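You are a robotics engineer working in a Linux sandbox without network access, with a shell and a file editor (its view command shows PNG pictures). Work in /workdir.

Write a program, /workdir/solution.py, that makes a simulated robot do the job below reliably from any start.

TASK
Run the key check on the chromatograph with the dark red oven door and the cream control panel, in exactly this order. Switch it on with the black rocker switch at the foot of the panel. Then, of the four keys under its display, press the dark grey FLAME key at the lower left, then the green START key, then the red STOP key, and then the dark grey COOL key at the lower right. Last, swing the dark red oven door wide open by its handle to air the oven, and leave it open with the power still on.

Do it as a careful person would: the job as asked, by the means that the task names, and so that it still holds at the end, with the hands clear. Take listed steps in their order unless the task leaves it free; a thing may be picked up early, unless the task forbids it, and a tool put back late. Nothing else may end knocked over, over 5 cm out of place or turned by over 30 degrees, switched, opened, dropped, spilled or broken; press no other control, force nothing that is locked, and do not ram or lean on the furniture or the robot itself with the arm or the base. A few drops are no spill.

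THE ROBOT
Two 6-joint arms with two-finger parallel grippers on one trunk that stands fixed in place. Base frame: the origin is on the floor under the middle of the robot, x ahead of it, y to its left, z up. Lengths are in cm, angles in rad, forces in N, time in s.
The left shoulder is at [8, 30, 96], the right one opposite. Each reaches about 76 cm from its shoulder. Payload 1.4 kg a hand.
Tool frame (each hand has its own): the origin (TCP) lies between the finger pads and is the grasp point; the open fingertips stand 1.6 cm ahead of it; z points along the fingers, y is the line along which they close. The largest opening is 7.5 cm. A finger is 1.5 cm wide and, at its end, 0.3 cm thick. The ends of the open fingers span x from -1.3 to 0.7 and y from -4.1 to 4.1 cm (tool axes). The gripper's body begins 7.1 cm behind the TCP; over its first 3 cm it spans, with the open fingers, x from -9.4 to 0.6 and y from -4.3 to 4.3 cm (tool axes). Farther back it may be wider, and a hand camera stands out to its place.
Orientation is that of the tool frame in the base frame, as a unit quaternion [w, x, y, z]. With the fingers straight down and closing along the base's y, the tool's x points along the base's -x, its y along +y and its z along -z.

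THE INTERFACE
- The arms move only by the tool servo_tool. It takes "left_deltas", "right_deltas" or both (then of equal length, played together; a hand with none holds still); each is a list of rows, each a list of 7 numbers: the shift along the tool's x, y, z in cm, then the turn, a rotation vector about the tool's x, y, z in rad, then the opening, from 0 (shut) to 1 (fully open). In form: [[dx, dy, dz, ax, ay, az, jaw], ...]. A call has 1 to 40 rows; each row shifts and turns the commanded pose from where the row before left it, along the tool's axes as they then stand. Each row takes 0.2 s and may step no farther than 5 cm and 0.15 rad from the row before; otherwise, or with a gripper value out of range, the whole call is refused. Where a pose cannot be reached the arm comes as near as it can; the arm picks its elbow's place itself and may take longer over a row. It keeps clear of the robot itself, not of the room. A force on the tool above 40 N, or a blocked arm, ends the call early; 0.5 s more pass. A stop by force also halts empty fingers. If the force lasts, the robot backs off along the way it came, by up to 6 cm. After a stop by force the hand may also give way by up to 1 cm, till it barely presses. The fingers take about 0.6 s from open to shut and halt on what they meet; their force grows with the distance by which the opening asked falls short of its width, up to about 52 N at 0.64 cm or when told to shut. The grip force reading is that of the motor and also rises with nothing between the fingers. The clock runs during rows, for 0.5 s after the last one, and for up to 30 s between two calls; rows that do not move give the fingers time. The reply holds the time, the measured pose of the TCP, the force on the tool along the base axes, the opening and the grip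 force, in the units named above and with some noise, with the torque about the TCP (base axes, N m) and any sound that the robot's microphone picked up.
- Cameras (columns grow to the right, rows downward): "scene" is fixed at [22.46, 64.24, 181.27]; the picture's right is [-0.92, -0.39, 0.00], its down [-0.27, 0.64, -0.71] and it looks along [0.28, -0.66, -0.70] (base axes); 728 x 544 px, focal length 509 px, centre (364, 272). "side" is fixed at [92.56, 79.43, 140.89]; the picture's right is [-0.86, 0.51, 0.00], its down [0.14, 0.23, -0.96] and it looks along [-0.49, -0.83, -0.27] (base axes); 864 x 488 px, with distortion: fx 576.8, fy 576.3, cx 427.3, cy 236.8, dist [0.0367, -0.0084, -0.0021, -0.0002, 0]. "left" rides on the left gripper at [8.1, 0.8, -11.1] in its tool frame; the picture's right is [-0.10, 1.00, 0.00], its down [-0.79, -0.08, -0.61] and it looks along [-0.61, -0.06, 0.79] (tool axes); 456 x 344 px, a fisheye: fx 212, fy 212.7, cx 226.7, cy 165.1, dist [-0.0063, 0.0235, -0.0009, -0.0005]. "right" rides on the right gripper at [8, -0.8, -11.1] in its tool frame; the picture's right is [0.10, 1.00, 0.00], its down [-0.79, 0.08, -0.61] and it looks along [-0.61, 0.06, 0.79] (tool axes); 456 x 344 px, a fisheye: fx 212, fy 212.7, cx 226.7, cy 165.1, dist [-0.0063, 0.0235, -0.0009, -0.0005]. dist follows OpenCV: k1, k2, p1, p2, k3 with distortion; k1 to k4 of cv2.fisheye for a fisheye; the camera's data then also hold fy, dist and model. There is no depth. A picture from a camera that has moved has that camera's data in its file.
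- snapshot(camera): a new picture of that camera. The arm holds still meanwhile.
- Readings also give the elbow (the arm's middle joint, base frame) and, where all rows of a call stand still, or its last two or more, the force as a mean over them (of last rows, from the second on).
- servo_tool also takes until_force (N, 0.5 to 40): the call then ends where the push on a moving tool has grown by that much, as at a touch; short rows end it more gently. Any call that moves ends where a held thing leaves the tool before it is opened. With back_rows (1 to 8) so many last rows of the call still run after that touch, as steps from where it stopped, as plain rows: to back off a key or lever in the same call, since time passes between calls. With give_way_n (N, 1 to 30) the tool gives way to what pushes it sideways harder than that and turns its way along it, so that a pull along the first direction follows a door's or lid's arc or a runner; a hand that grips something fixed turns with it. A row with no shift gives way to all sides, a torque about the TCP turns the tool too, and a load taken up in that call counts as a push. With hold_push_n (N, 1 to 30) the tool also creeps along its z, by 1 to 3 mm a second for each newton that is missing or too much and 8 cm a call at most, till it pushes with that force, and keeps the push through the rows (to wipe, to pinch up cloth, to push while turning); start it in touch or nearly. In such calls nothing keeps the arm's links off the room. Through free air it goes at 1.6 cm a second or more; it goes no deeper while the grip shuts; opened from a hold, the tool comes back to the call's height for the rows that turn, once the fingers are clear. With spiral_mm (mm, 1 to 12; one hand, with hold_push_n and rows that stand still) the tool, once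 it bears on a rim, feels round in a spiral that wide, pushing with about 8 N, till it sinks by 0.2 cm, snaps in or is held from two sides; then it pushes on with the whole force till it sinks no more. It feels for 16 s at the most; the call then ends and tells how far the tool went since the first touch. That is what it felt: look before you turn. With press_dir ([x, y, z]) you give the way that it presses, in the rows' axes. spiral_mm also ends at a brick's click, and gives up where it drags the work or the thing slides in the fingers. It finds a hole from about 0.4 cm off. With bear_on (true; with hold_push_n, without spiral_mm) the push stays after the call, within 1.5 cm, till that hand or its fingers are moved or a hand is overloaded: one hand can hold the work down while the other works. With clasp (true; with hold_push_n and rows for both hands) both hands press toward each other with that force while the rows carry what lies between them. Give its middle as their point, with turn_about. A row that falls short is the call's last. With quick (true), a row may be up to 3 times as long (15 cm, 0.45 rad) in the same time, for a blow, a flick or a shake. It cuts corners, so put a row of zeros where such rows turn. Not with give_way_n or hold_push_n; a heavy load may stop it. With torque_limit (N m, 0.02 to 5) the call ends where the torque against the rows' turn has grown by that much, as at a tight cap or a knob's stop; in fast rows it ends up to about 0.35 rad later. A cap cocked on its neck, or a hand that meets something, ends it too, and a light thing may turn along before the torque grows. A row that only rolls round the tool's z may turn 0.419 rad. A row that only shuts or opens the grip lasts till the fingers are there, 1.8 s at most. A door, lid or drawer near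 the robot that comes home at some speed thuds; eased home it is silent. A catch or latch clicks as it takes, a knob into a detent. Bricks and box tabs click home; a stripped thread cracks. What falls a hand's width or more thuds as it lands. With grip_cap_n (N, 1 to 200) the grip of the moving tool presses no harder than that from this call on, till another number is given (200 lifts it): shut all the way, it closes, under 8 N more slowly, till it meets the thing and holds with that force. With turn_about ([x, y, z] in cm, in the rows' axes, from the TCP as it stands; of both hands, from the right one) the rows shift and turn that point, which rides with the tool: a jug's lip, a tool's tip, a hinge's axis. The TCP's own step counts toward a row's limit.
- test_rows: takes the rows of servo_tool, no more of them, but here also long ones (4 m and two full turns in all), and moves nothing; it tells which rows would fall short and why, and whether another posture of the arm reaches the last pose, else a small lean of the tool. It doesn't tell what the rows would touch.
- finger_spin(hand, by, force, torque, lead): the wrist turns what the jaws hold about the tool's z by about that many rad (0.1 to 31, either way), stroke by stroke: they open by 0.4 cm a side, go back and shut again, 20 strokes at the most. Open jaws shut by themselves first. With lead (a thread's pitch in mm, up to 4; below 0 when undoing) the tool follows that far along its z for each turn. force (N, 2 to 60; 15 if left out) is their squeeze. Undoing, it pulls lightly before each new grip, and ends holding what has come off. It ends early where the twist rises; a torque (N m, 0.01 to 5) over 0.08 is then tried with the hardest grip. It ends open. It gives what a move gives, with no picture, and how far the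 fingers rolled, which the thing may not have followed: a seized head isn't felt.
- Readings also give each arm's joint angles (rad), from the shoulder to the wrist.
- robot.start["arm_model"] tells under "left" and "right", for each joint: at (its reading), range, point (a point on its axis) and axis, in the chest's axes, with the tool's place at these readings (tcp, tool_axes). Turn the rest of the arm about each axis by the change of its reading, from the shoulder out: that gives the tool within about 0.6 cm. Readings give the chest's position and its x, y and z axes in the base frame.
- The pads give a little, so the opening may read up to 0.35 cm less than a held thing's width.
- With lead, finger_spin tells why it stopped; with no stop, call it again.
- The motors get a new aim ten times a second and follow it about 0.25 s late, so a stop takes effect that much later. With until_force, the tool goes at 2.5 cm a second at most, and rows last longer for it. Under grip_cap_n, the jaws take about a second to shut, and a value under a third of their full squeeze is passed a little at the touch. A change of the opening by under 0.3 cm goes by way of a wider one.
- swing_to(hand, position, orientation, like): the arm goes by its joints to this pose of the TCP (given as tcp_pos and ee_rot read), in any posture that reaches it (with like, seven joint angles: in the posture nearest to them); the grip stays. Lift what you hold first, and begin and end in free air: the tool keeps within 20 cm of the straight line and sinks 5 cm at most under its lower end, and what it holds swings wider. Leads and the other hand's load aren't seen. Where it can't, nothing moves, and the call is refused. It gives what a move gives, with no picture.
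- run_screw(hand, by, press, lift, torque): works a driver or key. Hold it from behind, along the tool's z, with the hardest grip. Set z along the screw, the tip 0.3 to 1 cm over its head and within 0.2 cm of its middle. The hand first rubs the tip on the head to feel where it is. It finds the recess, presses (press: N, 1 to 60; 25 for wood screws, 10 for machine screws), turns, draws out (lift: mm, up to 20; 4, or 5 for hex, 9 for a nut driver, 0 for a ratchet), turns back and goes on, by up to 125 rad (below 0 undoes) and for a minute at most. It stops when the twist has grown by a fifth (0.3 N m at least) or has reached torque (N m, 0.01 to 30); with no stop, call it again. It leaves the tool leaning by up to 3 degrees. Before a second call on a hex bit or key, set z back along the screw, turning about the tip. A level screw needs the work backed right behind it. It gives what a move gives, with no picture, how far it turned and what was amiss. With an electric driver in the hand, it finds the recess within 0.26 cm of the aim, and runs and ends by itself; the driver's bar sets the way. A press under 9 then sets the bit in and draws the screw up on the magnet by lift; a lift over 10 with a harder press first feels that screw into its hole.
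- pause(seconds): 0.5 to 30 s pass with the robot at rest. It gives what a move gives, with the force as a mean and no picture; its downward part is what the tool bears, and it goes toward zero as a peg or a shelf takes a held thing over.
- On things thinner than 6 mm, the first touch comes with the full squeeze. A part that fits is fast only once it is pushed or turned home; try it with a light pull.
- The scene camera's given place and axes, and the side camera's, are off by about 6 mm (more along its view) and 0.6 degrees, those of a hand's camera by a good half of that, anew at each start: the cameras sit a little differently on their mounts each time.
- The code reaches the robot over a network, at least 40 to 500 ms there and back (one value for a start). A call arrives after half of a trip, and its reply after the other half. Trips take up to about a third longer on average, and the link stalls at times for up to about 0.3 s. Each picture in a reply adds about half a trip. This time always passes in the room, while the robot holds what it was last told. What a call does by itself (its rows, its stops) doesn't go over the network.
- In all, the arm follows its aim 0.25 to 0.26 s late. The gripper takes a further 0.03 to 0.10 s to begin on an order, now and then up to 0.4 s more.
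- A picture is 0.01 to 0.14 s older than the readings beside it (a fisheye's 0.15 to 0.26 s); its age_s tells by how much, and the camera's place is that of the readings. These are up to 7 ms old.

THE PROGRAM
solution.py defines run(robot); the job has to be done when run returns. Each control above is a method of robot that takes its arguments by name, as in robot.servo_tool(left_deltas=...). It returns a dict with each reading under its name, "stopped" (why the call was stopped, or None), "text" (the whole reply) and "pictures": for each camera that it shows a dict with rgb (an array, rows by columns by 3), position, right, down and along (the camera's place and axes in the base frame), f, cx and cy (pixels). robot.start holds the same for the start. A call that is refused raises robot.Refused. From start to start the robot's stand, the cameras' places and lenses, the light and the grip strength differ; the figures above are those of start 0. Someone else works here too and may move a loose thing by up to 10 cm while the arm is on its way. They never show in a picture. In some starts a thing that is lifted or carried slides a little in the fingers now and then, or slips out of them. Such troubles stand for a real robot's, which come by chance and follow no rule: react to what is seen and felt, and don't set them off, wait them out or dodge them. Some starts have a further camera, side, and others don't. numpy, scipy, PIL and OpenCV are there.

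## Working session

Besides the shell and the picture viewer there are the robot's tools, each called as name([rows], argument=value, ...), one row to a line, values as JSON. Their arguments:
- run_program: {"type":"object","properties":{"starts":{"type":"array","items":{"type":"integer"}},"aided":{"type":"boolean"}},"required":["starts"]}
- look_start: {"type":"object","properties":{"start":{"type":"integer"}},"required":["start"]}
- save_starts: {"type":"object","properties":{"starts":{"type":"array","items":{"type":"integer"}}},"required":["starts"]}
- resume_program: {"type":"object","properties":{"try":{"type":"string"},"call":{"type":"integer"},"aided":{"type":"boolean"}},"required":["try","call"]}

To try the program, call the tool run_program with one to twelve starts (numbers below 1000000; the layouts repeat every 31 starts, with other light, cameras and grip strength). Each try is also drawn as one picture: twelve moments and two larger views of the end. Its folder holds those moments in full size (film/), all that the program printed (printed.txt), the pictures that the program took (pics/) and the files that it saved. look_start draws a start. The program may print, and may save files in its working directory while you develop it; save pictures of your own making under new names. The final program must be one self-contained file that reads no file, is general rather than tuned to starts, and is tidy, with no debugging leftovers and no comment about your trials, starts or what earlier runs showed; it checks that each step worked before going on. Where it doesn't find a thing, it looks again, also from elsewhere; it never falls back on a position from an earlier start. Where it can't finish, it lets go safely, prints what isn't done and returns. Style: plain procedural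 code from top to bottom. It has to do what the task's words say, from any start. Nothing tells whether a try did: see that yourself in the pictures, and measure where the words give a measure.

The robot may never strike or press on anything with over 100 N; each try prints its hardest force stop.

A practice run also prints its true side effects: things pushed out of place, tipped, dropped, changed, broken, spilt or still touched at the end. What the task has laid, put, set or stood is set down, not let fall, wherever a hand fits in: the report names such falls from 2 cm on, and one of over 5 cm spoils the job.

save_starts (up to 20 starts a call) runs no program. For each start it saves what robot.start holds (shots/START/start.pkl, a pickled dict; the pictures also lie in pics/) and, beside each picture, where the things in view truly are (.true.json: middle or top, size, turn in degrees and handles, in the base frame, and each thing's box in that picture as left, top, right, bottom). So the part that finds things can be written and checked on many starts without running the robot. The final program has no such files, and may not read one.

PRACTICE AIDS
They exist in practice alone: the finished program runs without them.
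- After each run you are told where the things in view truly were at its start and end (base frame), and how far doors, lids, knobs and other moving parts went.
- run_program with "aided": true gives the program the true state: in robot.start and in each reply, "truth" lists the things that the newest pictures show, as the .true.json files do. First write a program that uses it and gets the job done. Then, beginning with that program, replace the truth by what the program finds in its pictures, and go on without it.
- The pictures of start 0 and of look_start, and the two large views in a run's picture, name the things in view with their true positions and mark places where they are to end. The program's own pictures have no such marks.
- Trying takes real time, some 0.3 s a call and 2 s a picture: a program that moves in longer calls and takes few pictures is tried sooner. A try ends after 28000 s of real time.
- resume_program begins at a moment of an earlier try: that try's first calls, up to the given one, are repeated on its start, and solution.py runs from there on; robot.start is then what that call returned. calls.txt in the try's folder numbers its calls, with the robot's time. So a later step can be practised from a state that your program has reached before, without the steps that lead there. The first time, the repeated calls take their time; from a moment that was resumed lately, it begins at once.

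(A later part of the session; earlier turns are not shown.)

View /tmp/z.png

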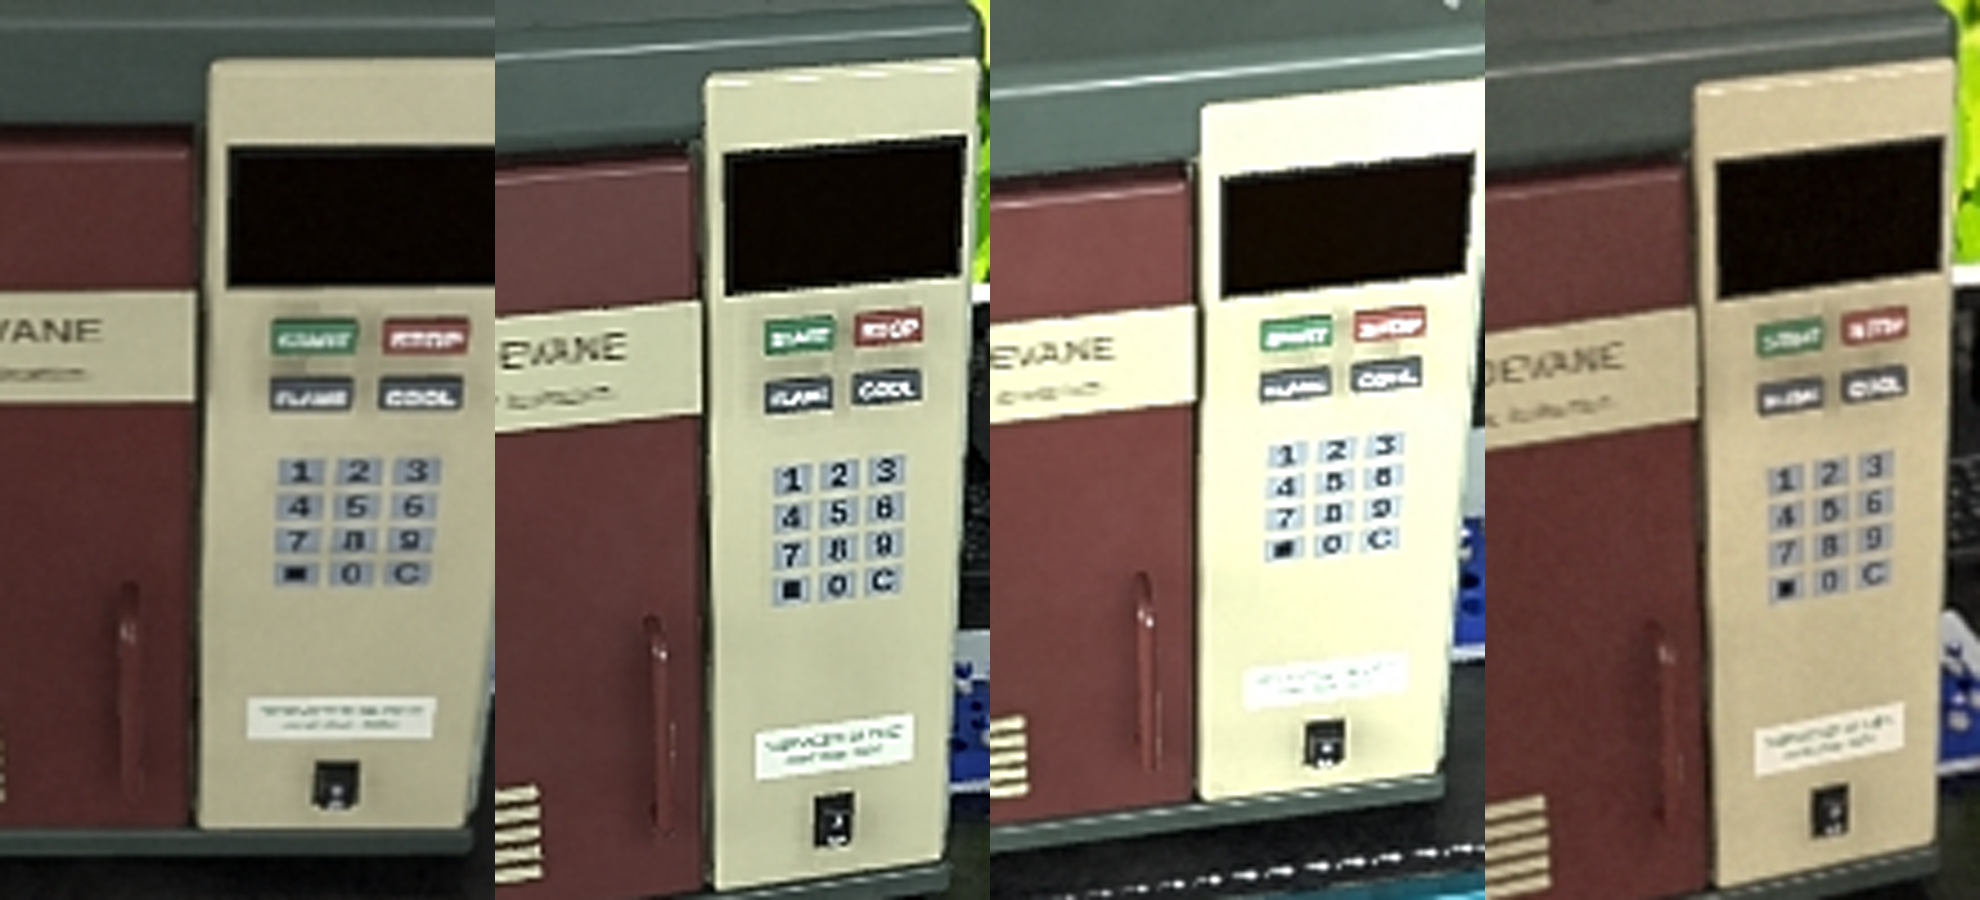

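View /tmp/m1.png

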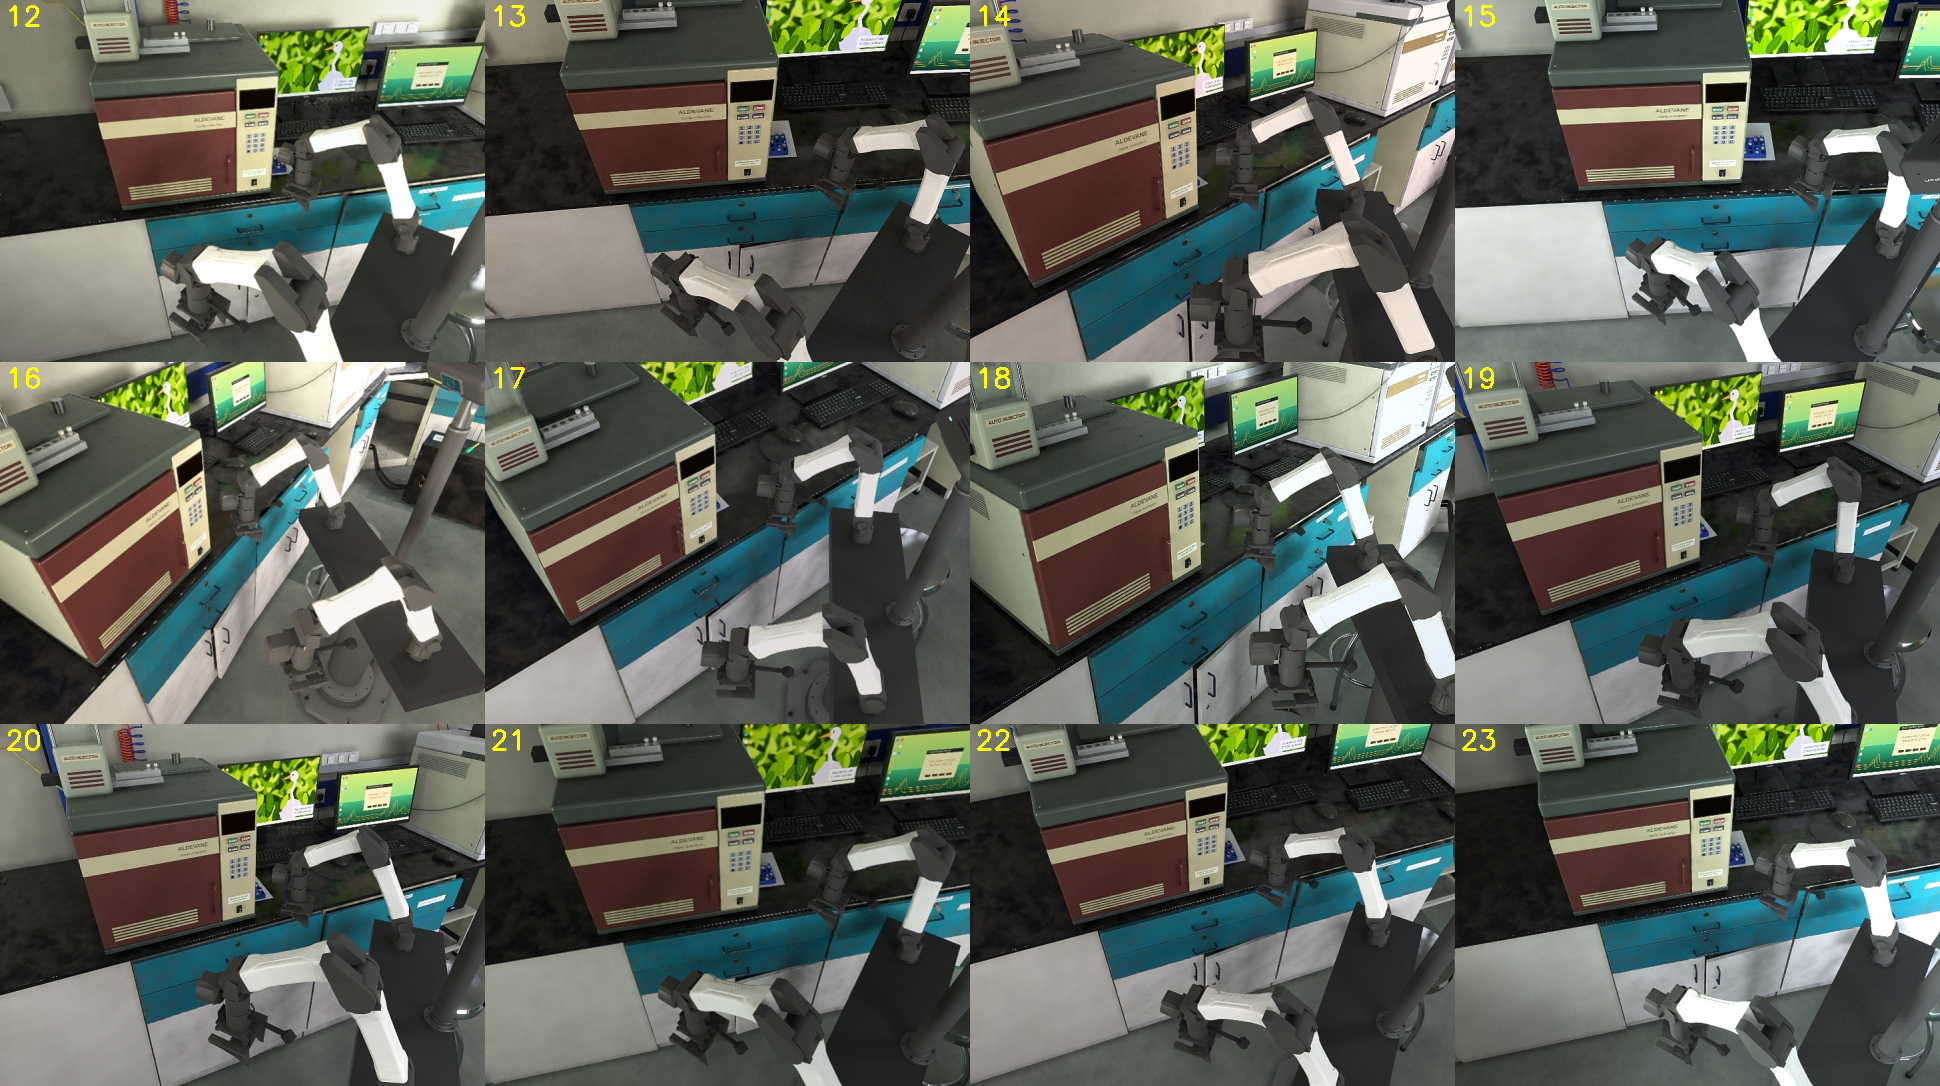

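View /tmp/s.png

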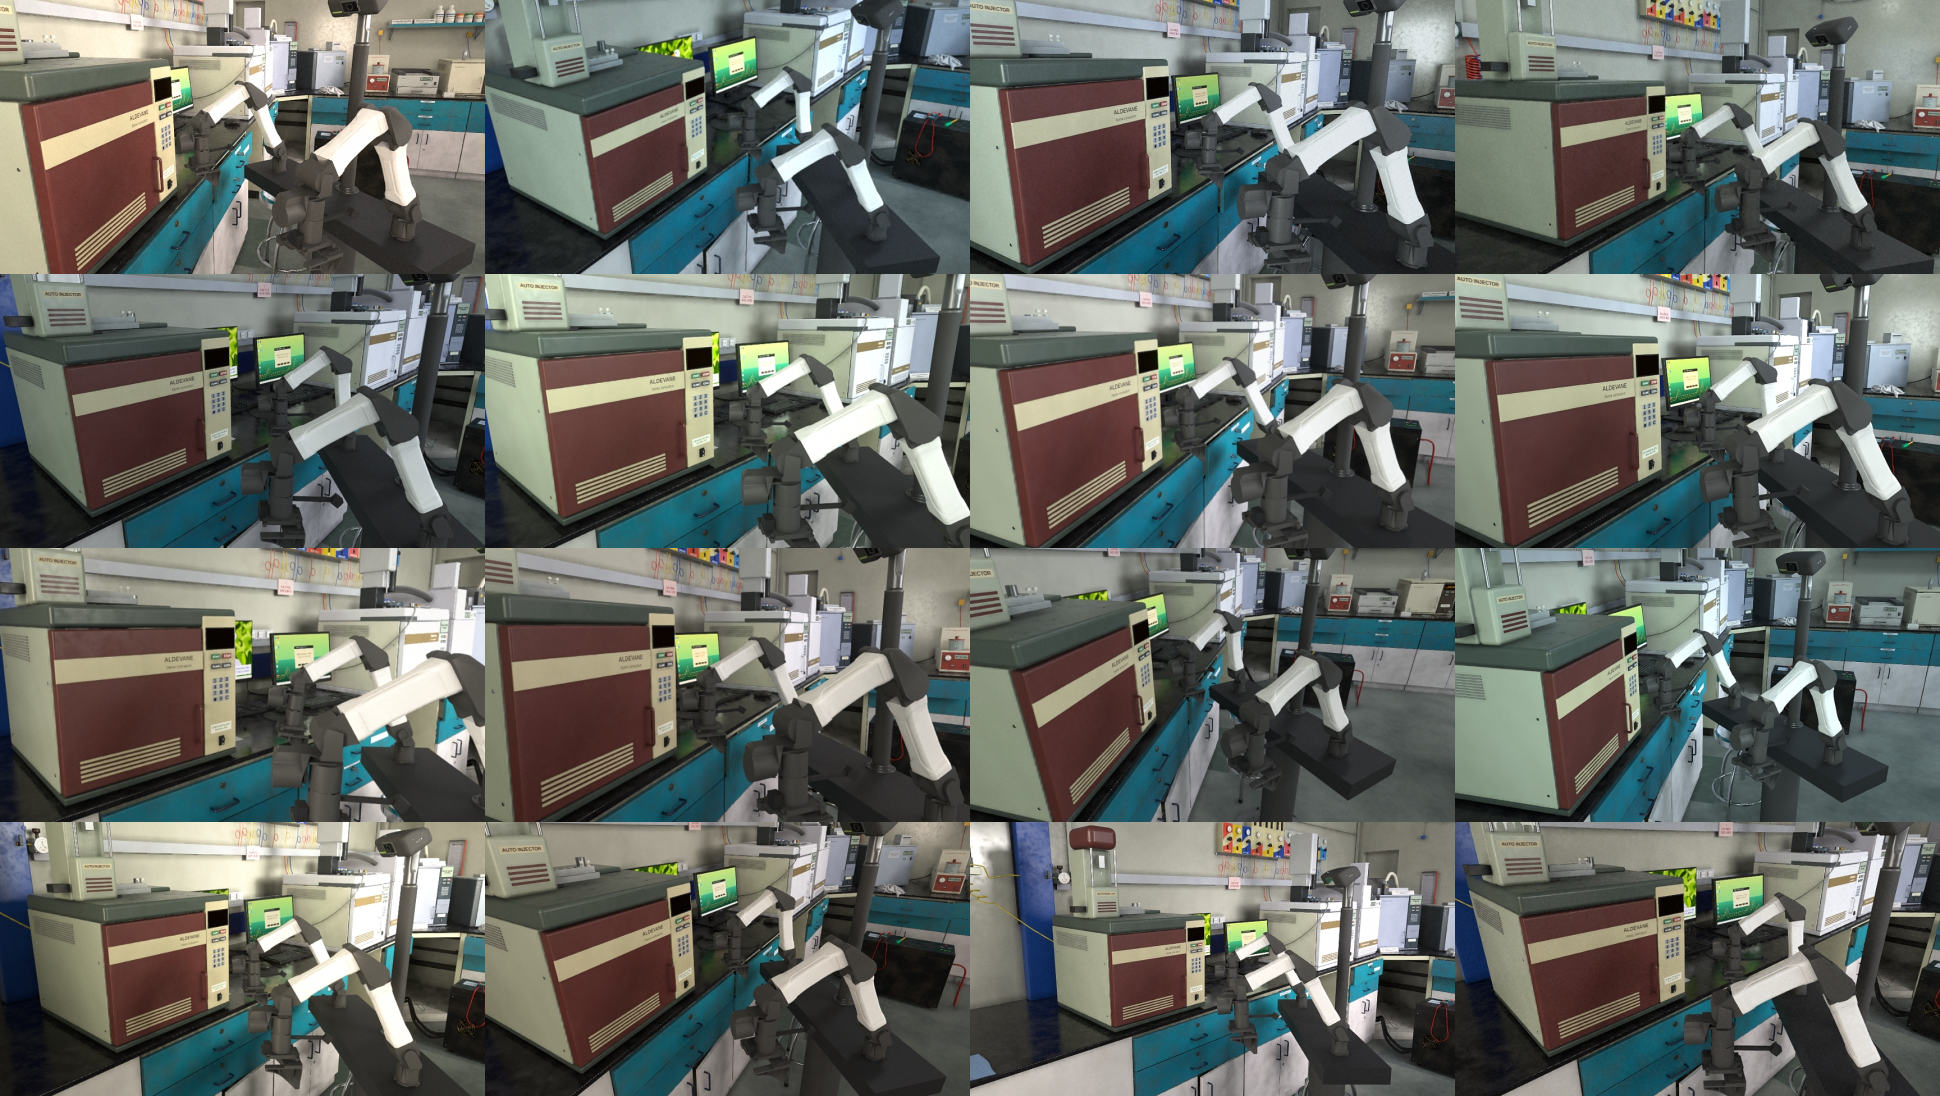

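```bash
mkdir -p /workdir/dev; cd /workdir/dev; cat > kin.py <<'E'
import numpy as np
from scipy.spatial.transform import Rotation as Rot
from scipy.optimize import least_squares
UP=np.array([0,0,1.])
def rv(v): return Rot.from_rotvec(v).as_matrix()
def qmat(q): return Rot.from_quat([q[1],q[2],q[3],q[0]]).as_matrix()
def mquat(R):
    q=Rot.from_matrix(R).as_quat(); return [float(q[3]),float(q[0]),float(q[1]),float(q[2])]
def axrot(a,t):
    K=np.array([[0,-a[2],a[1]],[a[2],0,-a[0]],[-a[1],a[0],0]])
    return np.eye(3)+np.sin(t)*K+(1-np.cos(t))*K@K
def arm_of(start,hand):
    m=start['arm_model'][hand]; c=np.array(start['chest position'],float); A=np.array(start['chest axes'],float).T
    idx=[i for i in range(len(m['at'])) if np.linalg.norm(m['axis'][i])>0.5]
    ax=np.array([A@m['axis'][i] for i in idx]); ax/=np.linalg.norm(ax,axis=1)[:,None]
    R=Rot.from_matrix(A@np.array(m['tool_axes']).T).as_matrix()
    return dict(idx=idx,at=np.array(m['at'])[idx],rng=np.array(m['range'])[idx],pt=np.array([c+A@m['point'][i] for i in idx]),ax=ax,p=c+A@m['tcp'],R=R)
def fk(arm,q):
    R=np.eye(3);t=np.zeros(3);pts=[];axs=[]
    for a,p,d in zip(arm['ax'],arm['pt'],q-arm['at']):
        pts.append(R@p+t);axs.append(R@a)
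        Rj=axrot(a,d); t=t+R@(p-Rj@p); R=R@Rj
    return R@arm['p']+t,R@arm['R'],np.array(pts),np.array(axs)
def ik(arm,p,R,q0,margin=0.03,it=60):
    q=q0.copy()
    for _ in range(it):
        pp,RR,pts,axs=fk(arm,q)
        e=np.r_[p-pp,20*Rot.from_matrix(R@RR.T).as_rotvec()]
        if np.linalg.norm(e)<0.01: break
        J=np.vstack([np.cross(axs,pp-pts).T,20*axs.T])
        d=np.linalg.solve(J.T@J+1.0*np.eye(6),J.T@e)
        d*=min(1,0.4/np.abs(d).max())
        q=np.clip(q+d,arm['rng'][:,0]+margin,arm['rng'][:,1]-margin)
    return q,np.linalg.norm(e)
def tool(head,pitch=0,roll=0):
    """heading, pitch (down +), roll in degrees; roll 0: camera under the fingers"""
    R0=np.array([[0,0,1],[0,1,0],[-1,0,0.]])
    return rv(UP*np.radians(head))@rv([0,np.radians(pitch),0])@R0@rv(UP*np.radians(roll))
E
cat > t2.py <<'E'
from kin import *
import pickle
np.set_printoptions(precision=2,suppress=True,linewidth=150)
s=pickle.load(open('../shots/0/start.pkl','rb'))
L=arm_of(s,'left');Rr=arm_of(s,'right')
u=np.array([-1,-1,0])/2**.5;n=np.array([-1,1,0])/2**.5
for name,off in [('A',[0,0,0]),('B',[0,7.07,0]),('C',[3.54,3.54,0]),('D',[7.07,0,0])]:
    off=np.array(off);print(name)
    for nm,P in [('start',[61.2,-20,121.7]),('cool',[58.1,-23.1,118.7]),('sw',[59.3,-21.2,95.1])]:
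        for head in (-45,-30):
          for back in (0,14):
            R=tool(head,0);p=np.array(P)+off-R[:,2]*(1.6+back)
            q,e=ik(Rr,p,R,np.array([0.4,0.3,1.5,-0.3,2.5,0]))
            print('  ',nm,head,back,q,round(e,2))
    piv=np.array([93.9,11.7,101.8])+off
    for th in (0,10,20,30,45,60,70,80,85,90,95,100):
        Rd=rv(-UP*np.radians(th));h=piv+Rd@(38.2*u+2.7*n)
        out=[]
        for arm in (L,Rr):
            ok=[]
            for head in range(-120,60,5):
                R=tool(head,0);q,e=ik(arm,h,R,np.array([0,0.6,1.0,-0.3,1.57,0]),it=40)
                if e<0.1: ok.append(head+45+th)
            out.append((min(ok),max(ok)) if ok else None)
        print('   door',th,h,'rel heading range L,R',out)
E
time python3 t2.py
```

```text
A
   start -45 0 [ 0.5   0.6   0.88  0.09  2.85 -0.  ] 0.0
   start -45 14 [ 0.79  0.53  1.18 -0.82  3.08 -0.69] 1.82
   start -30 0 [ 0.45  0.38  1.21 -0.02  2.55 -0.  ] 0.0
   start -30 14 [ 0.76  0.13  1.52 -0.09  2.86 -0.  ] 0.01
   cool -45 0 [ 0.47  0.37  1.35 -0.14  2.82 -0.  ] 0.0
   cool -45 14 [ 0.79  0.33  1.57 -0.95  3.08 -0.62] 1.84
   cool -30 0 [ 0.42  0.19  1.57 -0.19  2.51 -0.  ] 0.0
   cool -30 14 [ 0.76 -0.05  1.83 -0.21  2.85 -0.  ] 0.01
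   sw -45 0 [ 0.49  0.72  1.8  -0.95  2.85 -0.  ] 0.0
   sw -45 14 [ 0.8   0.79  1.87 -1.51  3.08 -0.53] 2.85
   sw -30 0 [ 0.45  0.6   2.03 -1.05  2.54 -0.  ] 0.0
   sw -30 14 [ 0.78  0.44  2.31 -1.18  2.87 -0.  ] 0.0
   door 0 [ 64.98 -13.4  101.8 ] rel heading range L,R [(-25, 40), (-10, 100)]
   door 10 [ 61.06  -8.   101.8 ] rel heading range L,R [(-35, 75), (10, 110)]
   door 20 [ 58.14  -2.   101.8 ] rel heading range L,R [(-35, 100), (25, 120)]
   door 30 [ 56.3    4.42 101.8 ] rel heading range L,R [(-20, 115), (40, 130)]
   door 45 [ 55.7  14.4 101.8] rel heading range L,R [(5, 140), (75, 145)]
   door 60 [ 57.7   24.19 101.8 ] rel heading range L,R [(35, 160), (130, 160)]
   door 70 [ 60.42  30.29 101.8 ] rel heading range L,R [(50, 170), None]
   door 80 [ 64.16  35.82 101.8 ] rel heading range L,R [(65, 180), None]
   door 85 [ 66.37  38.32 101.8 ] rel heading range L,R [(70, 185), None]
   door 90 [ 68.8   40.62 101.8 ] rel heading range L,R [(75, 190), None]
   door 95 [ 71.41  42.7  101.8 ] rel heading range L,R [(95, 195), None]
   door 100 [ 74.2   44.54 101.8 ] rel heading range L,R [(110, 200), None]
B
   start -45 0 [ 0.62  0.96  0.24  0.32  2.97 -0.05] 0.2
   start -45 14 [ 0.88  1.02  0.46 -1.48  3.08 -1.56] 2.9
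   start -30 0 [ 0.59  0.55  0.95  0.07  2.68 -0.  ] 0.01
   start -30 14 [ 0.88  0.34  1.26 -0.03  2.98 -0.  ] 0.01
   cool -45 0 [ 0.6   0.53  1.11 -0.07  2.96 -0.  ] 0.0
   cool -45 14 [ 0.89  1.21  0.16 -1.51  3.08 -2.03] 7.31
   cool -30 0 [ 0.57  0.33  1.4  -0.16  2.66 -0.  ] 0.0
   cool -30 14 [ 0.89  0.15  1.62 -0.2   2.99 -0.  ] 0.01
   sw -45 0 [ 0.62  0.83  1.59 -0.85  2.97 -0.  ] 0.01
   sw -45 14 [ 0.9   1.82  0.06 -1.51  3.08 -2.03] 18.0
   sw -30 0 [ 0.59  0.69  1.85 -0.97  2.68 -0.  ] 0.0
   sw -30 14 [ 0.9   0.58  2.06 -1.07  2.99 -0.  ] 0.0
   door 0 [ 64.98  -6.33 101.8 ] rel heading range L,R [(-35, 60), (0, 100)]
   door 10 [ 61.06  -0.93 101.8 ] rel heading range L,R [(-45, 95), (15, 110)]
   door 20 [ 58.14   5.07 101.8 ] rel heading range L,R [(-30, 105), (30, 120)]
   door 30 [ 56.3   11.49 101.8 ] rel heading range L,R [(-10, 120), (50, 130)]
   door 45 [ 55.7   21.47 101.8 ] rel heading range L,R [(15, 145), (95, 145)]
   door 60 [ 57.7   31.26 101.8 ] rel heading range L,R [(40, 160), None]
   door 70 [ 60.42  37.36 101.8 ] rel heading range L,R [(55, 170), None]
   door 80 [ 64.16  42.89 101.8 ] rel heading range L,R [(70, 180), None]
   door 85 [ 66.37  45.39 101.8 ] rel heading range L,R [(75, 185), None]
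   door 90 [ 68.8   47.69 101.8 ] rel heading range L,R [(90, 190), None]
   door 95 [ 71.41  49.77 101.8 ] rel heading range L,R [(105, 195), None]
   door 100 [ 74.2   51.61 101.8 ] rel heading range L,R [(125, 200), None]
C
   start -45 0 [ 0.52  1.05  0.09  0.38  2.87 -0.05] 1.12
   start -45 14 [ 0.79  0.93  0.56 -0.9   3.08 -0.99] 1.78
   start -30 0 [ 0.49  0.63  0.83  0.11  2.58 -0.  ] 0.0
   start -30 14 [ 0.77  0.34  1.27 -0.03  2.86 -0.  ] 0.0
   cool -45 0 [ 0.5   0.59  1.02 -0.04  2.86 -0.  ] 0.01
   cool -45 14 [ 0.79  0.54  1.27 -0.86  3.08 -0.63] 1.83
   cool -30 0 [ 0.46  0.38  1.32 -0.14  2.55 -0.  ] 0.01
   cool -30 14 [ 0.76  0.14  1.63 -0.2   2.86 -0.  ] 0.01
   sw -45 0 [ 0.52  0.86  1.52 -0.81  2.88 -0.  ] 0.0
   sw -45 14 [ 0.8   0.97  1.53 -1.51  3.08 -0.7 ] 3.16
   sw -30 0 [ 0.48  0.73  1.78 -0.94  2.58 -0.  ] 0.0
   sw -30 14 [ 0.78  0.57  2.08 -1.08  2.87 -0.  ] 0.01
   door 0 [ 68.52  -9.86 101.8 ] rel heading range L,R [(-15, 40), (0, 100)]
   door 10 [ 64.6   -4.46 101.8 ] rel heading range L,R [(-30, 80), (10, 110)]
   door 20 [ 61.68   1.54 101.8 ] rel heading range L,R [(-30, 105), (30, 120)]
   door 30 [ 59.84   7.96 101.8 ] rel heading range L,R [(-15, 120), (50, 130)]
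   door 45 [ 59.24  17.94 101.8 ] rel heading range L,R [(10, 145), (95, 145)]
   door 60 [ 61.24  27.73 101.8 ] rel heading range L,R [(35, 160), None]
   door 70 [ 63.96  33.83 101.8 ] rel heading range L,R [(50, 170), None]
   door 80 [ 67.7   39.36 101.8 ] rel heading range L,R [(65, 180), None]
   door 85 [ 69.91  41.86 101.8 ] rel heading range L,R [(75, 185), None]
   door 90 [ 72.34  44.16 101.8 ] rel heading range L,R [(95, 190), None]
   door 95 [ 74.95  46.24 101.8 ] rel heading range L,R [(110, 195), None]
   door 100 [ 77.74  48.08 101.8 ] rel heading range L,R [(130, 185), None]
D
   start -45 0 [ 0.43  1.08  0.06  0.37  2.78 -0.05] 2.29
   start -45 14 [ 0.69  0.91  0.31  0.34  3.05 -0.01] 0.01
   start -30 0 [ 0.39  0.76  0.61  0.21  2.48 -0.  ] 0.0
   start -30 14 [ 0.65  0.35  1.25 -0.03  2.74 -0.  ] 0.0
   cool -45 0 [ 0.4   0.68  0.87  0.02  2.76 -0.  ] 0.0
   cool -45 14 [ 0.68  0.5   1.16 -0.09  3.04 -0.  ] 0.01
   cool -30 0 [ 0.35  0.47  1.2  -0.1   2.45 -0.  ] 0.0
   cool -30 14 [ 0.63  0.16  1.61 -0.2   2.73 -0.  ] 0.0
   sw -45 0 [ 0.43  0.92  1.42 -0.76  2.78 -0.  ] 0.0
   sw -45 14 [ 0.7   0.81  1.62 -0.86  3.06 -0.  ] 0.01
   sw -30 0 [ 0.38  0.78  1.68 -0.89  2.48 -0.  ] 0.0
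   sw -30 14 [ 0.65  0.58  2.06 -1.07  2.75 -0.  ] 0.0
   door 0 [ 72.05 -13.4  101.8 ] rel heading range L,R [None, (5, 100)]
   door 10 [ 68.13  -8.   101.8 ] rel heading range L,R [(-10, 55), (15, 110)]
   door 20 [ 65.21  -2.   101.8 ] rel heading range L,R [(-20, 90), (30, 120)]
   door 30 [ 63.37   4.42 101.8 ] rel heading range L,R [(-20, 120), (50, 130)]
   door 45 [ 62.77  14.4  101.8 ] rel heading range L,R [(5, 140), (90, 145)]
   door 60 [ 64.77  24.19 101.8 ] rel heading range L,R [(30, 160), None]
   door 70 [ 67.49  30.29 101.8 ] rel heading range L,R [(45, 170), None]
   door 80 [ 71.23  35.82 101.8 ] rel heading range L,R [(70, 180), None]
   door 85 [ 73.44  38.32 101.8 ] rel heading range L,R [(85, 185), None]
   door 90 [ 75.87  40.62 101.8 ] rel heading range L,R [(100, 185), None]
   door 95 [ 78.48  42.7  101.8 ] rel heading range L,R [(120, 180), None]
   door 100 [ 81.27  44.54 101.8 ] rel heading range L,R [(155, 160), None]
real	0m32.012s
user	0m31.447s
sys	0m0.131s
```

```bash
cd /workdir/dev; cat > mot.py <<'E'
import pickle
np.set_printoptions(precision=2,suppress=True,linewidth=170)
class H: pass
def setup(robot):
    S={}
    for h in ('left','right'):
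        a=arm_of(robot.start,h) if 'arm_model' in robot.start else None
        S[h]=dict(arm=a,p=np.array(robot.start[h+'_tcp_pos']),R=qmat(robot.start[h+'_ee_rot']),jaw=1.0,name=h)
    S['last']=robot.start
    return S
def joints(S,h): return np.array(S['last'][h+'_joint angles'])[[0,1,3,4,5,6]]
def rows_for(st,poses,jaw,step=2.5,turn=0.1):
    rows=[];p,R=st['p'],st['R']
    for p1,R1 in poses:
        w=Rot.from_matrix(R.T@R1).as_rotvec()
        k=max(1,int(np.ceil(max(np.linalg.norm(p1-p)/step,np.linalg.norm(w)/turn))))
        d=(p1-p)/k
        for i in range(k):
            rows.append([*map(float,R.T@d),*map(float,w/k),float(jaw)]);p=p+d;R=R@rv(w/k)
    return rows,p,R
def go(robot,S,h,poses,jaw=None,step=2.5,turn=0.1,still=0,tag='',**kw):
    st=S[h]
    if jaw is not None: st['jaw']=jaw
    rows,p,R=rows_for(st,poses,st['jaw'],step,turn)
    rows+=[[0,0,0,0,0,0,st['jaw']]]*still
    for i in range(0,len(rows),40):
        r=robot.servo_tool(**{h+'_deltas':rows[i:i+40]},**kw)
        if r['stopped']: break
    S['last']=r;st['p'],st['R']=p,R
    pm=np.array(r[h+'_tcp_pos']);Rm=qmat(r[h+'_ee_rot'])
    print(tag,h,'t',r['time_s'],'cmd',p,'err',pm-p,np.degrees(Rot.from_matrix(Rm@R.T).as_rotvec()),'F',r[h+'_contact_force'],'q',joints(S,h),'stop',r['stopped'],list(r.get('pictures',{})))
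    return r
def jpath(arm,qs,dq=0.08):
    out=[]
    for a,b in zip(qs[:-1],qs[1:]):
        k=int(np.ceil(np.abs(b-a).max()/dq))
        for i in range(1,k+1): out.append(fk(arm,a+(b-a)*i/k)[:2])
    return out
def keep(name,r):
    pickle.dump(r,open(name+'.pkl','wb'))
def thing(r,n):
    return [t for t in r['truth'] if n in t['name']][0]
E
cat > e1.py <<'E'
def run(robot):
    S=setup(robot);s=robot.start
    u=np.array([-1,-1,0])/2**.5;n=np.array([-1,1,0])/2**.5
    print(type(s['truth']))
    K=np.array(thing(s,'start key')['handles'][0]);SW=np.array(thing(s,'power switch')['handles'][0]);HD=np.array(thing(s,'oven door')['handles'][0])
    arm=S['right']['arm']
    R=tool(-28,0);p=K+2.2*u-UP*2-R[:,2]*12
    q1,e=ik(arm,p,R,np.array([0.4,0.3,1.5,-0.3,2.5,0]))
    q0=joints(S,'right');qa=q0.copy();qa[1]=-0.1;qa[2]=1.8;qa[0]=0.3
    r=go(robot,S,'right',jpath(arm,[q0,qa,q1]),jaw=0,step=4,turn=0.14,still=2,tag='view');print(r['text']);keep('a0',r)
    r=robot.snapshot(camera='right');keep('a1',r);print(r['text'],r.keys())
    r=go(robot,S,'right',[(p+R[:,2]*6,R)],still=2,tag='near');keep('a2',r)
    r=go(robot,S,'right',[(p+R[:,2]*6-UP*8,R)],still=2,tag='near');keep('a3',r)
    r=go(robot,S,'right',[(p+R[:,2]*6-UP*16,R)],still=2,tag='near');keep('a4',r)
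    R=tool(-28,15);p=SW-R[:,2]*8
    r=go(robot,S,'right',[(p,R)],still=2,tag='sw');keep('a5',r)
    R=tool(-10,0);p=HD-R[:,2]*7
    r=go(robot,S,'right',[(p,R)],jaw=1,still=3,tag='handle');keep('a6',r)
    R=tool(20,0);p=HD-R[:,2]*7+n*7
    r=go(robot,S,'right',[(p,R)],jaw=0,still=3,tag='handle');keep('a7',r)
    for c in ('scene','side'): keep('b'+c,robot.snapshot(camera=c))
E
cat kin.py mot.py e1.py > ../solution.py
```

```text
(no output)
```

run_program(starts=[0], aided=true)

```text
start 0: the program ran to its end; ended at 18 s after 10 calls; force stops 0; side effects: none; picture: runs/003_start0/film.png
truly, at the start (base frame, cm): flame chromatograph power switch middle [59.7, -21.6, 94.2], turned to -0.0 degrees (shut 0.0, open 20.0); flame chromatograph flame key middle [61.4, -20.2, 118.7], slid to -0.0 (shut 0.0, open 0.2); flame chromatograph start key middle [61.4, -20.2, 121.7], slid to -0.0 (shut 0.0, open 0.2); flame chromatograph stop key middle [58.2, -23.3, 121.7], slid to -0.0 (shut 0.0, open 0.2); flame chromatograph cool key middle [58.2, -23.3, 118.7], slid to -0.0 (shut 0.0, open 0.2); flame chromatograph oven door middle [80.6, -3.8, 110.6], turned to 0.0 degrees (shut 0.0, open 105.0); autosampler vial middle [59.9, -41.4, 89.7], turned -135.0 degrees; autosampler vial middle [59.7, -44.5, 89.7], turned -135.0 degrees; vial rack middle [62.9, -43.1, 88.5], turned -138.0 degrees; autosampler vial middle [64.5, -43.2, 89.7], turned -135.0 degrees; autosampler vial middle [62.7, -47.8, 89.7], turned -135.0 degrees; autosampler vial middle [64.3, -46.3, 89.7], turned -135.0 degrees; bench paper middle [64.8, -47.6, 87.5], its own corners [[62.6, -36.1, 87.5], [53.7, -44.2, 87.6], [67.1, -59.0, 87.5], [76.0, -51.0, 87.5]], 100%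 lying open; autosampler vial middle [67.6, -43.4, 89.7], turned -135.0 degrees; spares upper drawer middle [72.8, -31.9, 73.4], slid to 0.0 (shut 0.0, open 36.0)
truly, at the end (base frame, cm): flame chromatograph power switch middle [59.7, -21.6, 94.2], turned to -0.0 degrees (shut 0.0, open 20.0); flame chromatograph flame key middle [61.4, -20.2, 118.7], slid to -0.0 (shut 0.0, open 0.2); flame chromatograph start key middle [61.4, -20.2, 121.7], slid to -0.0 (shut 0.0, open 0.2); flame chromatograph stop key middle [58.2, -23.3, 121.7], slid to -0.0 (shut 0.0, open 0.2); flame chromatograph cool key middle [58.2, -23.3, 118.7], slid to -0.0 (shut 0.0, open 0.2); flame chromatograph oven door middle [80.6, -3.8, 110.6], turned to 0.0 degrees (shut 0.0, open 105.0); vial rack middle [62.9, -43.1, 88.5], turned -138.0 degrees; spares upper drawer middle [72.8, -31.9, 73.4], slid to 0.0 (shut 0.0, open 36.0); bench paper middle [64.8, -47.6, 87.5], its own corners [[62.6, -36.1, 87.5], [53.7, -44.2, 87.6], [67.1, -59.0, 87.5], [76.0, -51.0, 87.5]], 100% lying open
truly, parts that move: flame chromatograph power switch turns from 0 (shut) to 20 (open) degrees: -0 at the start, -0 to -0 on the way, -0 at the end; flame chromatograph flame key slides from 0 (shut) to 2 (open) mm: -0 at the start, -0 to -0 on the way, -0 at the end; flame chromatograph start key slides from 0 (shut) to 2 (open) mm: -0 at the start, -0 to -0 on the way, -0 at the end; flame chromatograph stop key slides from 0 (shut) to 2 (open) mm: -0 at the start, -0 to -0 on the way, -0 at the end; flame chromatograph cool key slides from 0 (shut) to 2 (open) mm: -0 at the start, -0 to -0 on the way, -0 at the end; flame chromatograph oven door turns from 0 (shut) to 105 (open) degrees: 0 at the start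, 0 to 0 on the way, 0 at the end; spares upper drawer slides from 0 (shut) to 360 (open) mm: 0 at the start, 0 to 0 on the way, 0 at the end
<class 'list'>
view right t 5.8 cmd [ 49.05 -15.92 119.7 ] err [ 0.06 -0.2  -0.16] [-0.19  0.22  0.08] F [-2.6, -2.2, -1.2] q [ 0.65  0.04  1.7  -0.17  2.71  0.  ] stop None []
time_s: 5.8
left_tcp_pos: [39.63, 30.13, 88.58]
left_ee_rot: [-0.001, 0.002, 1.0, 0.003]
left_contact_force: [0.2, -0.3, -1.2]
left_mean force: [-0.24, 0.05, 0.18]
left_moment: [-0.01, 0.01, -0.06]
left_gripper_width: 7.51
left_finger_force: 0.0
left_joint angles: [0.0, 0.466, 0.0, 1.627, 1.052, 1.576, -0.003]
left_elbow: [19.9, 30.0, 119.6]
right_tcp_pos: [49.11, -16.12, 119.54]
right_ee_rot: [0.685, 0.169, 0.687, -0.172]
right_contact_force: [-2.6, -2.2, -1.2]
right_mean force: [-2.6, -3.2, -1.45]
right_moment: [0.0, 0.07, 0.0]
right_gripper_width: 0.0
right_finger_force: 40.2
right_joint angles: [0.651, 0.045, 0.0, 1.7, -0.168, 2.71, 0.0]
right_elbow: [8.51, -28.11, 122.41]
right joints allow a turn about the tool's z of: [1.92, -1.92]
chest position: [-0.01, -0.0, 96.0]
chest axes: [[1.0, 0.0, 0.0], [0.0, 1.0, 0.0], [0.0, 0.0, 1.0]]
taken dict_keys(['stopped', 'text', 'taken', 'truth', 'pictures'])
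near right t 7.7 cmd [ 54.35 -18.74 119.7 ] err [-0.18  0.04  0.06] [-0.12 -0.14 -0.07] F [-3.9, -1.4, -3.0] q [ 0.52  0.15  1.58 -0.17  2.58 -0.01] stop None []
near right t 9.5 cmd [ 54.35 -18.74 111.7 ] err [-0.26 -0.11  0.6 ] [-0.16 -0.29 -0.07] F [0.5, 0.1, 1.2] q [ 0.52  0.17  1.86 -0.47  2.58 -0.01] stop None []
near right t 11.4 cmd [ 54.35 -18.74 103.7 ] err [-0.13 -0.03  0.5 ] [ 0.   -0.33 -0.07] F [0.0, -0.4, 1.9] q [ 0.52  0.29  2.06 -0.79  2.58 -0.01] stop None []
sw right t 13.0 cmd [ 52.48 -17.57  97.17] err [-0.12 -0.45  0.12] [-0.24 -0.52 -0.39] F [-2.8, -2.9, -0.1] q [ 0.52  0.29  2.03 -0.29  2.54  0.39] stop None []
handle right t 15.2 cmd [ 58.11 -12.18 101.8 ] err [-0.31 -0.16 -0.08] [ 0.24 -0.1   0.02] F [-2.9, -2.2, 0.9] q [ 0.53  0.41  1.99 -0.83  2.27  0.  ] stop None []
handle right t 17.7 cmd [ 53.47 -10.84 101.8 ] err [ 0.11  0.18 -0.55] [-0.43  0.58 -0.3 ] F [4.2, 3.3, -1.3] q [ 0.41  0.22  2.27 -0.91  1.63 -0.  ] stop None []
```

```bash
cd /workdir/dev; python3 - <<'E'
import re
s=open('e1.py').read()
s=s.replace("r=robot.snapshot(camera='right');keep('a1',r);print(r['text'],r.keys())\n    ","")
s=re.sub(r"keep\('(a\d)',r\)",r"keep('\1',dict(r,snap=robot.snapshot(camera='right')))",s).replace("print(r['text']);","")
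open('e1.py','w').write(s)
E
cat kin.py mot.py e1.py > ../solution.py
```

```text
(no output)
```

run_program(starts=[0], aided=true)

```text
start 0: the program ran to its end; ended at 19 s after 16 calls; force stops 0; side effects: none; picture: runs/004_start0/film.png
truly, at the start (base frame, cm): flame chromatograph power switch middle [59.7, -21.6, 94.2], turned to -0.0 degrees (shut 0.0, open 20.0); flame chromatograph flame key middle [61.4, -20.2, 118.7], slid to -0.0 (shut 0.0, open 0.2); flame chromatograph start key middle [61.4, -20.2, 121.7], slid to -0.0 (shut 0.0, open 0.2); flame chromatograph stop key middle [58.2, -23.3, 121.7], slid to -0.0 (shut 0.0, open 0.2); flame chromatograph cool key middle [58.2, -23.3, 118.7], slid to -0.0 (shut 0.0, open 0.2); flame chromatograph oven door middle [80.6, -3.8, 110.6], turned to 0.0 degrees (shut 0.0, open 105.0); autosampler vial middle [59.9, -41.4, 89.7], turned -135.0 degrees; autosampler vial middle [59.7, -44.5, 89.7], turned -135.0 degrees; vial rack middle [62.9, -43.1, 88.5], turned -138.0 degrees; autosampler vial middle [64.5, -43.2, 89.7], turned -135.0 degrees; autosampler vial middle [62.7, -47.8, 89.7], turned -135.0 degrees; autosampler vial middle [64.3, -46.3, 89.7], turned -135.0 degrees; bench paper middle [64.8, -47.6, 87.5], its own corners [[62.6, -36.1, 87.5], [53.7, -44.2, 87.6], [67.1, -59.0, 87.5], [76.0, -51.0, 87.5]], 100% lying open; autosampler vial middle [67.6, -43.4, 89.7], turned -135.0 degrees; spares upper drawer middle [72.8, -31.9, 73.4], slid to 0.0 (shut 0.0, open 36.0)
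truly, at the end (base frame, cm): flame chromatograph power switch middle [59.7, -21.6, 94.2], turned to -0.0 degrees (shut 0.0, open 20.0); flame chromatograph flame key middle [61.4, -20.2, 118.7], slid to -0.0 (shut 0.0, open 0.2); flame chromatograph start key middle [61.4, -20.2, 121.7], slid to -0.0 (shut 0.0, open 0.2); flame chromatograph stop key middle [58.2, -23.3, 121.7], slid to -0.0 (shut 0.0, open 0.2); flame chromatograph cool key middle [58.2, -23.3, 118.7], slid to -0.0 (shut 0.0, open 0.2); flame chromatograph oven door middle [80.6, -3.8, 110.6], turned to 0.0 degrees (shut 0.0, open 105.0); vial rack middle [62.9, -43.1, 88.5], turned -138.0 degrees; spares upper drawer middle [72.8, -31.9, 73.4], slid to 0.0 (shut 0.0, open 36.0); bench paper middle [64.8, -47.6, 87.5], its own corners [[62.6, -36.1, 87.5], [53.7, -44.2, 87.6], [67.1, -59.0, 87.5], [76.0, -51.0, 87.5]], 100% lying open
truly, parts that move: flame chromatograph power switch turns from 0 (shut) to 20 (open) degrees: -0 at the start, -0 to -0 on the way, -0 at the end; flame chromatograph flame key slides from 0 (shut) to 2 (open) mm: -0 at the start, -0 to -0 on the way, -0 at the end; flame chromatograph start key slides from 0 (shut) to 2 (open) mm: -0 at the start, -0 to -0 on the way, -0 at the end; flame chromatograph stop key slides from 0 (shut) to 2 (open) mm: -0 at the start, -0 to -0 on the way, -0 at the end; flame chromatograph cool key slides from 0 (shut) to 2 (open) mm: -0 at the start, -0 to -0 on the way, -0 at the end; flame chromatograph oven door turns from 0 (shut) to 105 (open) degrees: 0 at the start, 0 to 0 on the way, 0 at the end; spares upper drawer slides from 0 (shut) to 360 (open) mm: 0 at the start, 0 to 0 on the way, 0 at the end
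<class 'list'>
view right t 5.8 cmd [ 49.05 -15.92 119.7 ] err [ 0.06 -0.2  -0.16] [-0.19  0.22  0.08] F [-2.6, -2.2, -1.2] q [ 0.65  0.04  1.7  -0.17  2.71  0.  ] stop None []
near right t 7.7 cmd [ 54.35 -18.74 119.7 ] err [-0.19  0.06  0.05] [-0.04 -0.16  0.01] F [-3.9, -1.3, -3.0] q [ 0.52  0.15  1.58 -0.17  2.58 -0.01] stop None []
near right t 9.7 cmd [ 54.35 -18.74 111.7 ] err [-0.22 -0.13  0.54] [-0.12 -0.14 -0.07] F [0.1, 1.0, 1.2] q [ 0.52  0.17  1.86 -0.47  2.58 -0.01] stop None []
near right t 11.8 cmd [ 54.35 -18.74 103.7 ] err [-0.07  0.02  0.38] [-0.12 -0.14 -0.07] F [-0.2, 0.2, 2.0] q [ 0.52  0.29  2.06 -0.79  2.58 -0.01] stop None []
sw right t 13.6 cmd [ 52.48 -17.57  97.17] err [-0.12 -0.36  0.04] [-0.16 -0.21 -0.38] F [-2.3, -1.8, 0.2] q [ 0.52  0.29  2.02 -0.28  2.54  0.39] stop None []
handle right t 16.1 cmd [ 58.11 -12.18 101.8 ] err [-0.27 -0.16 -0.11] [ 0.01  0.08 -0.06] F [-2.9, -1.5, 0.8] q [ 0.53  0.41  1.99 -0.83  2.27  0.  ] stop None []
handle right t 18.7 cmd [ 53.47 -10.84 101.8 ] err [ 0.1   0.14 -0.37] [-0.39  0.34  0.03] F [2.7, 1.9, -0.8] q [ 0.4   0.22  2.27 -0.91  1.62 -0.  ] stop None []
```

```bash
cd /workdir; ls runs; d=$(ls -d runs/* | tail -1); ls $d $d/pics; python3 - $d <<'E'
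import sys,cv2,glob,numpy as np
fs=sorted(glob.glob(sys.argv[1]+'/pics/*right.png'))
fs=[f for f in fs if '000_' not in f]
ims=[cv2.resize(cv2.imread(f),None,fx=1.4,fy=1.4,interpolation=cv2.INTER_CUBIC) for f in fs]
ims=[ims[i] for i in (0,1,3,4,5,6)]
cv2.imwrite('/tmp/a.png',np.vstack([np.hstack(ims[:3]),np.hstack(ims[3:])]))
E
```

```text
003_start0
004_start0
runs/004_start0:
a0.pkl
a2.pkl
a3.pkl
a4.pkl
a5.pkl
a6.pkl
a7.pkl
bscene.pkl
bside.pkl
calls.txt
film
film.png
pics
printed.txt
solution.py

runs/004_start0/pics:
000_left.json
000_left.png
000_right.json
000_right.png
000_scene.json
000_scene.png
000_side.json
000_side.png
003_right.json
003_right.png
005_right.json
005_right.png
007_right.json
007_right.png
010_right.json
010_right.png
012_right.json
012_right.png
014_right.json
014_right.png
017_right.json
017_right.png
018_scene.json
018_scene.png
019_side.json
019_side.png
```

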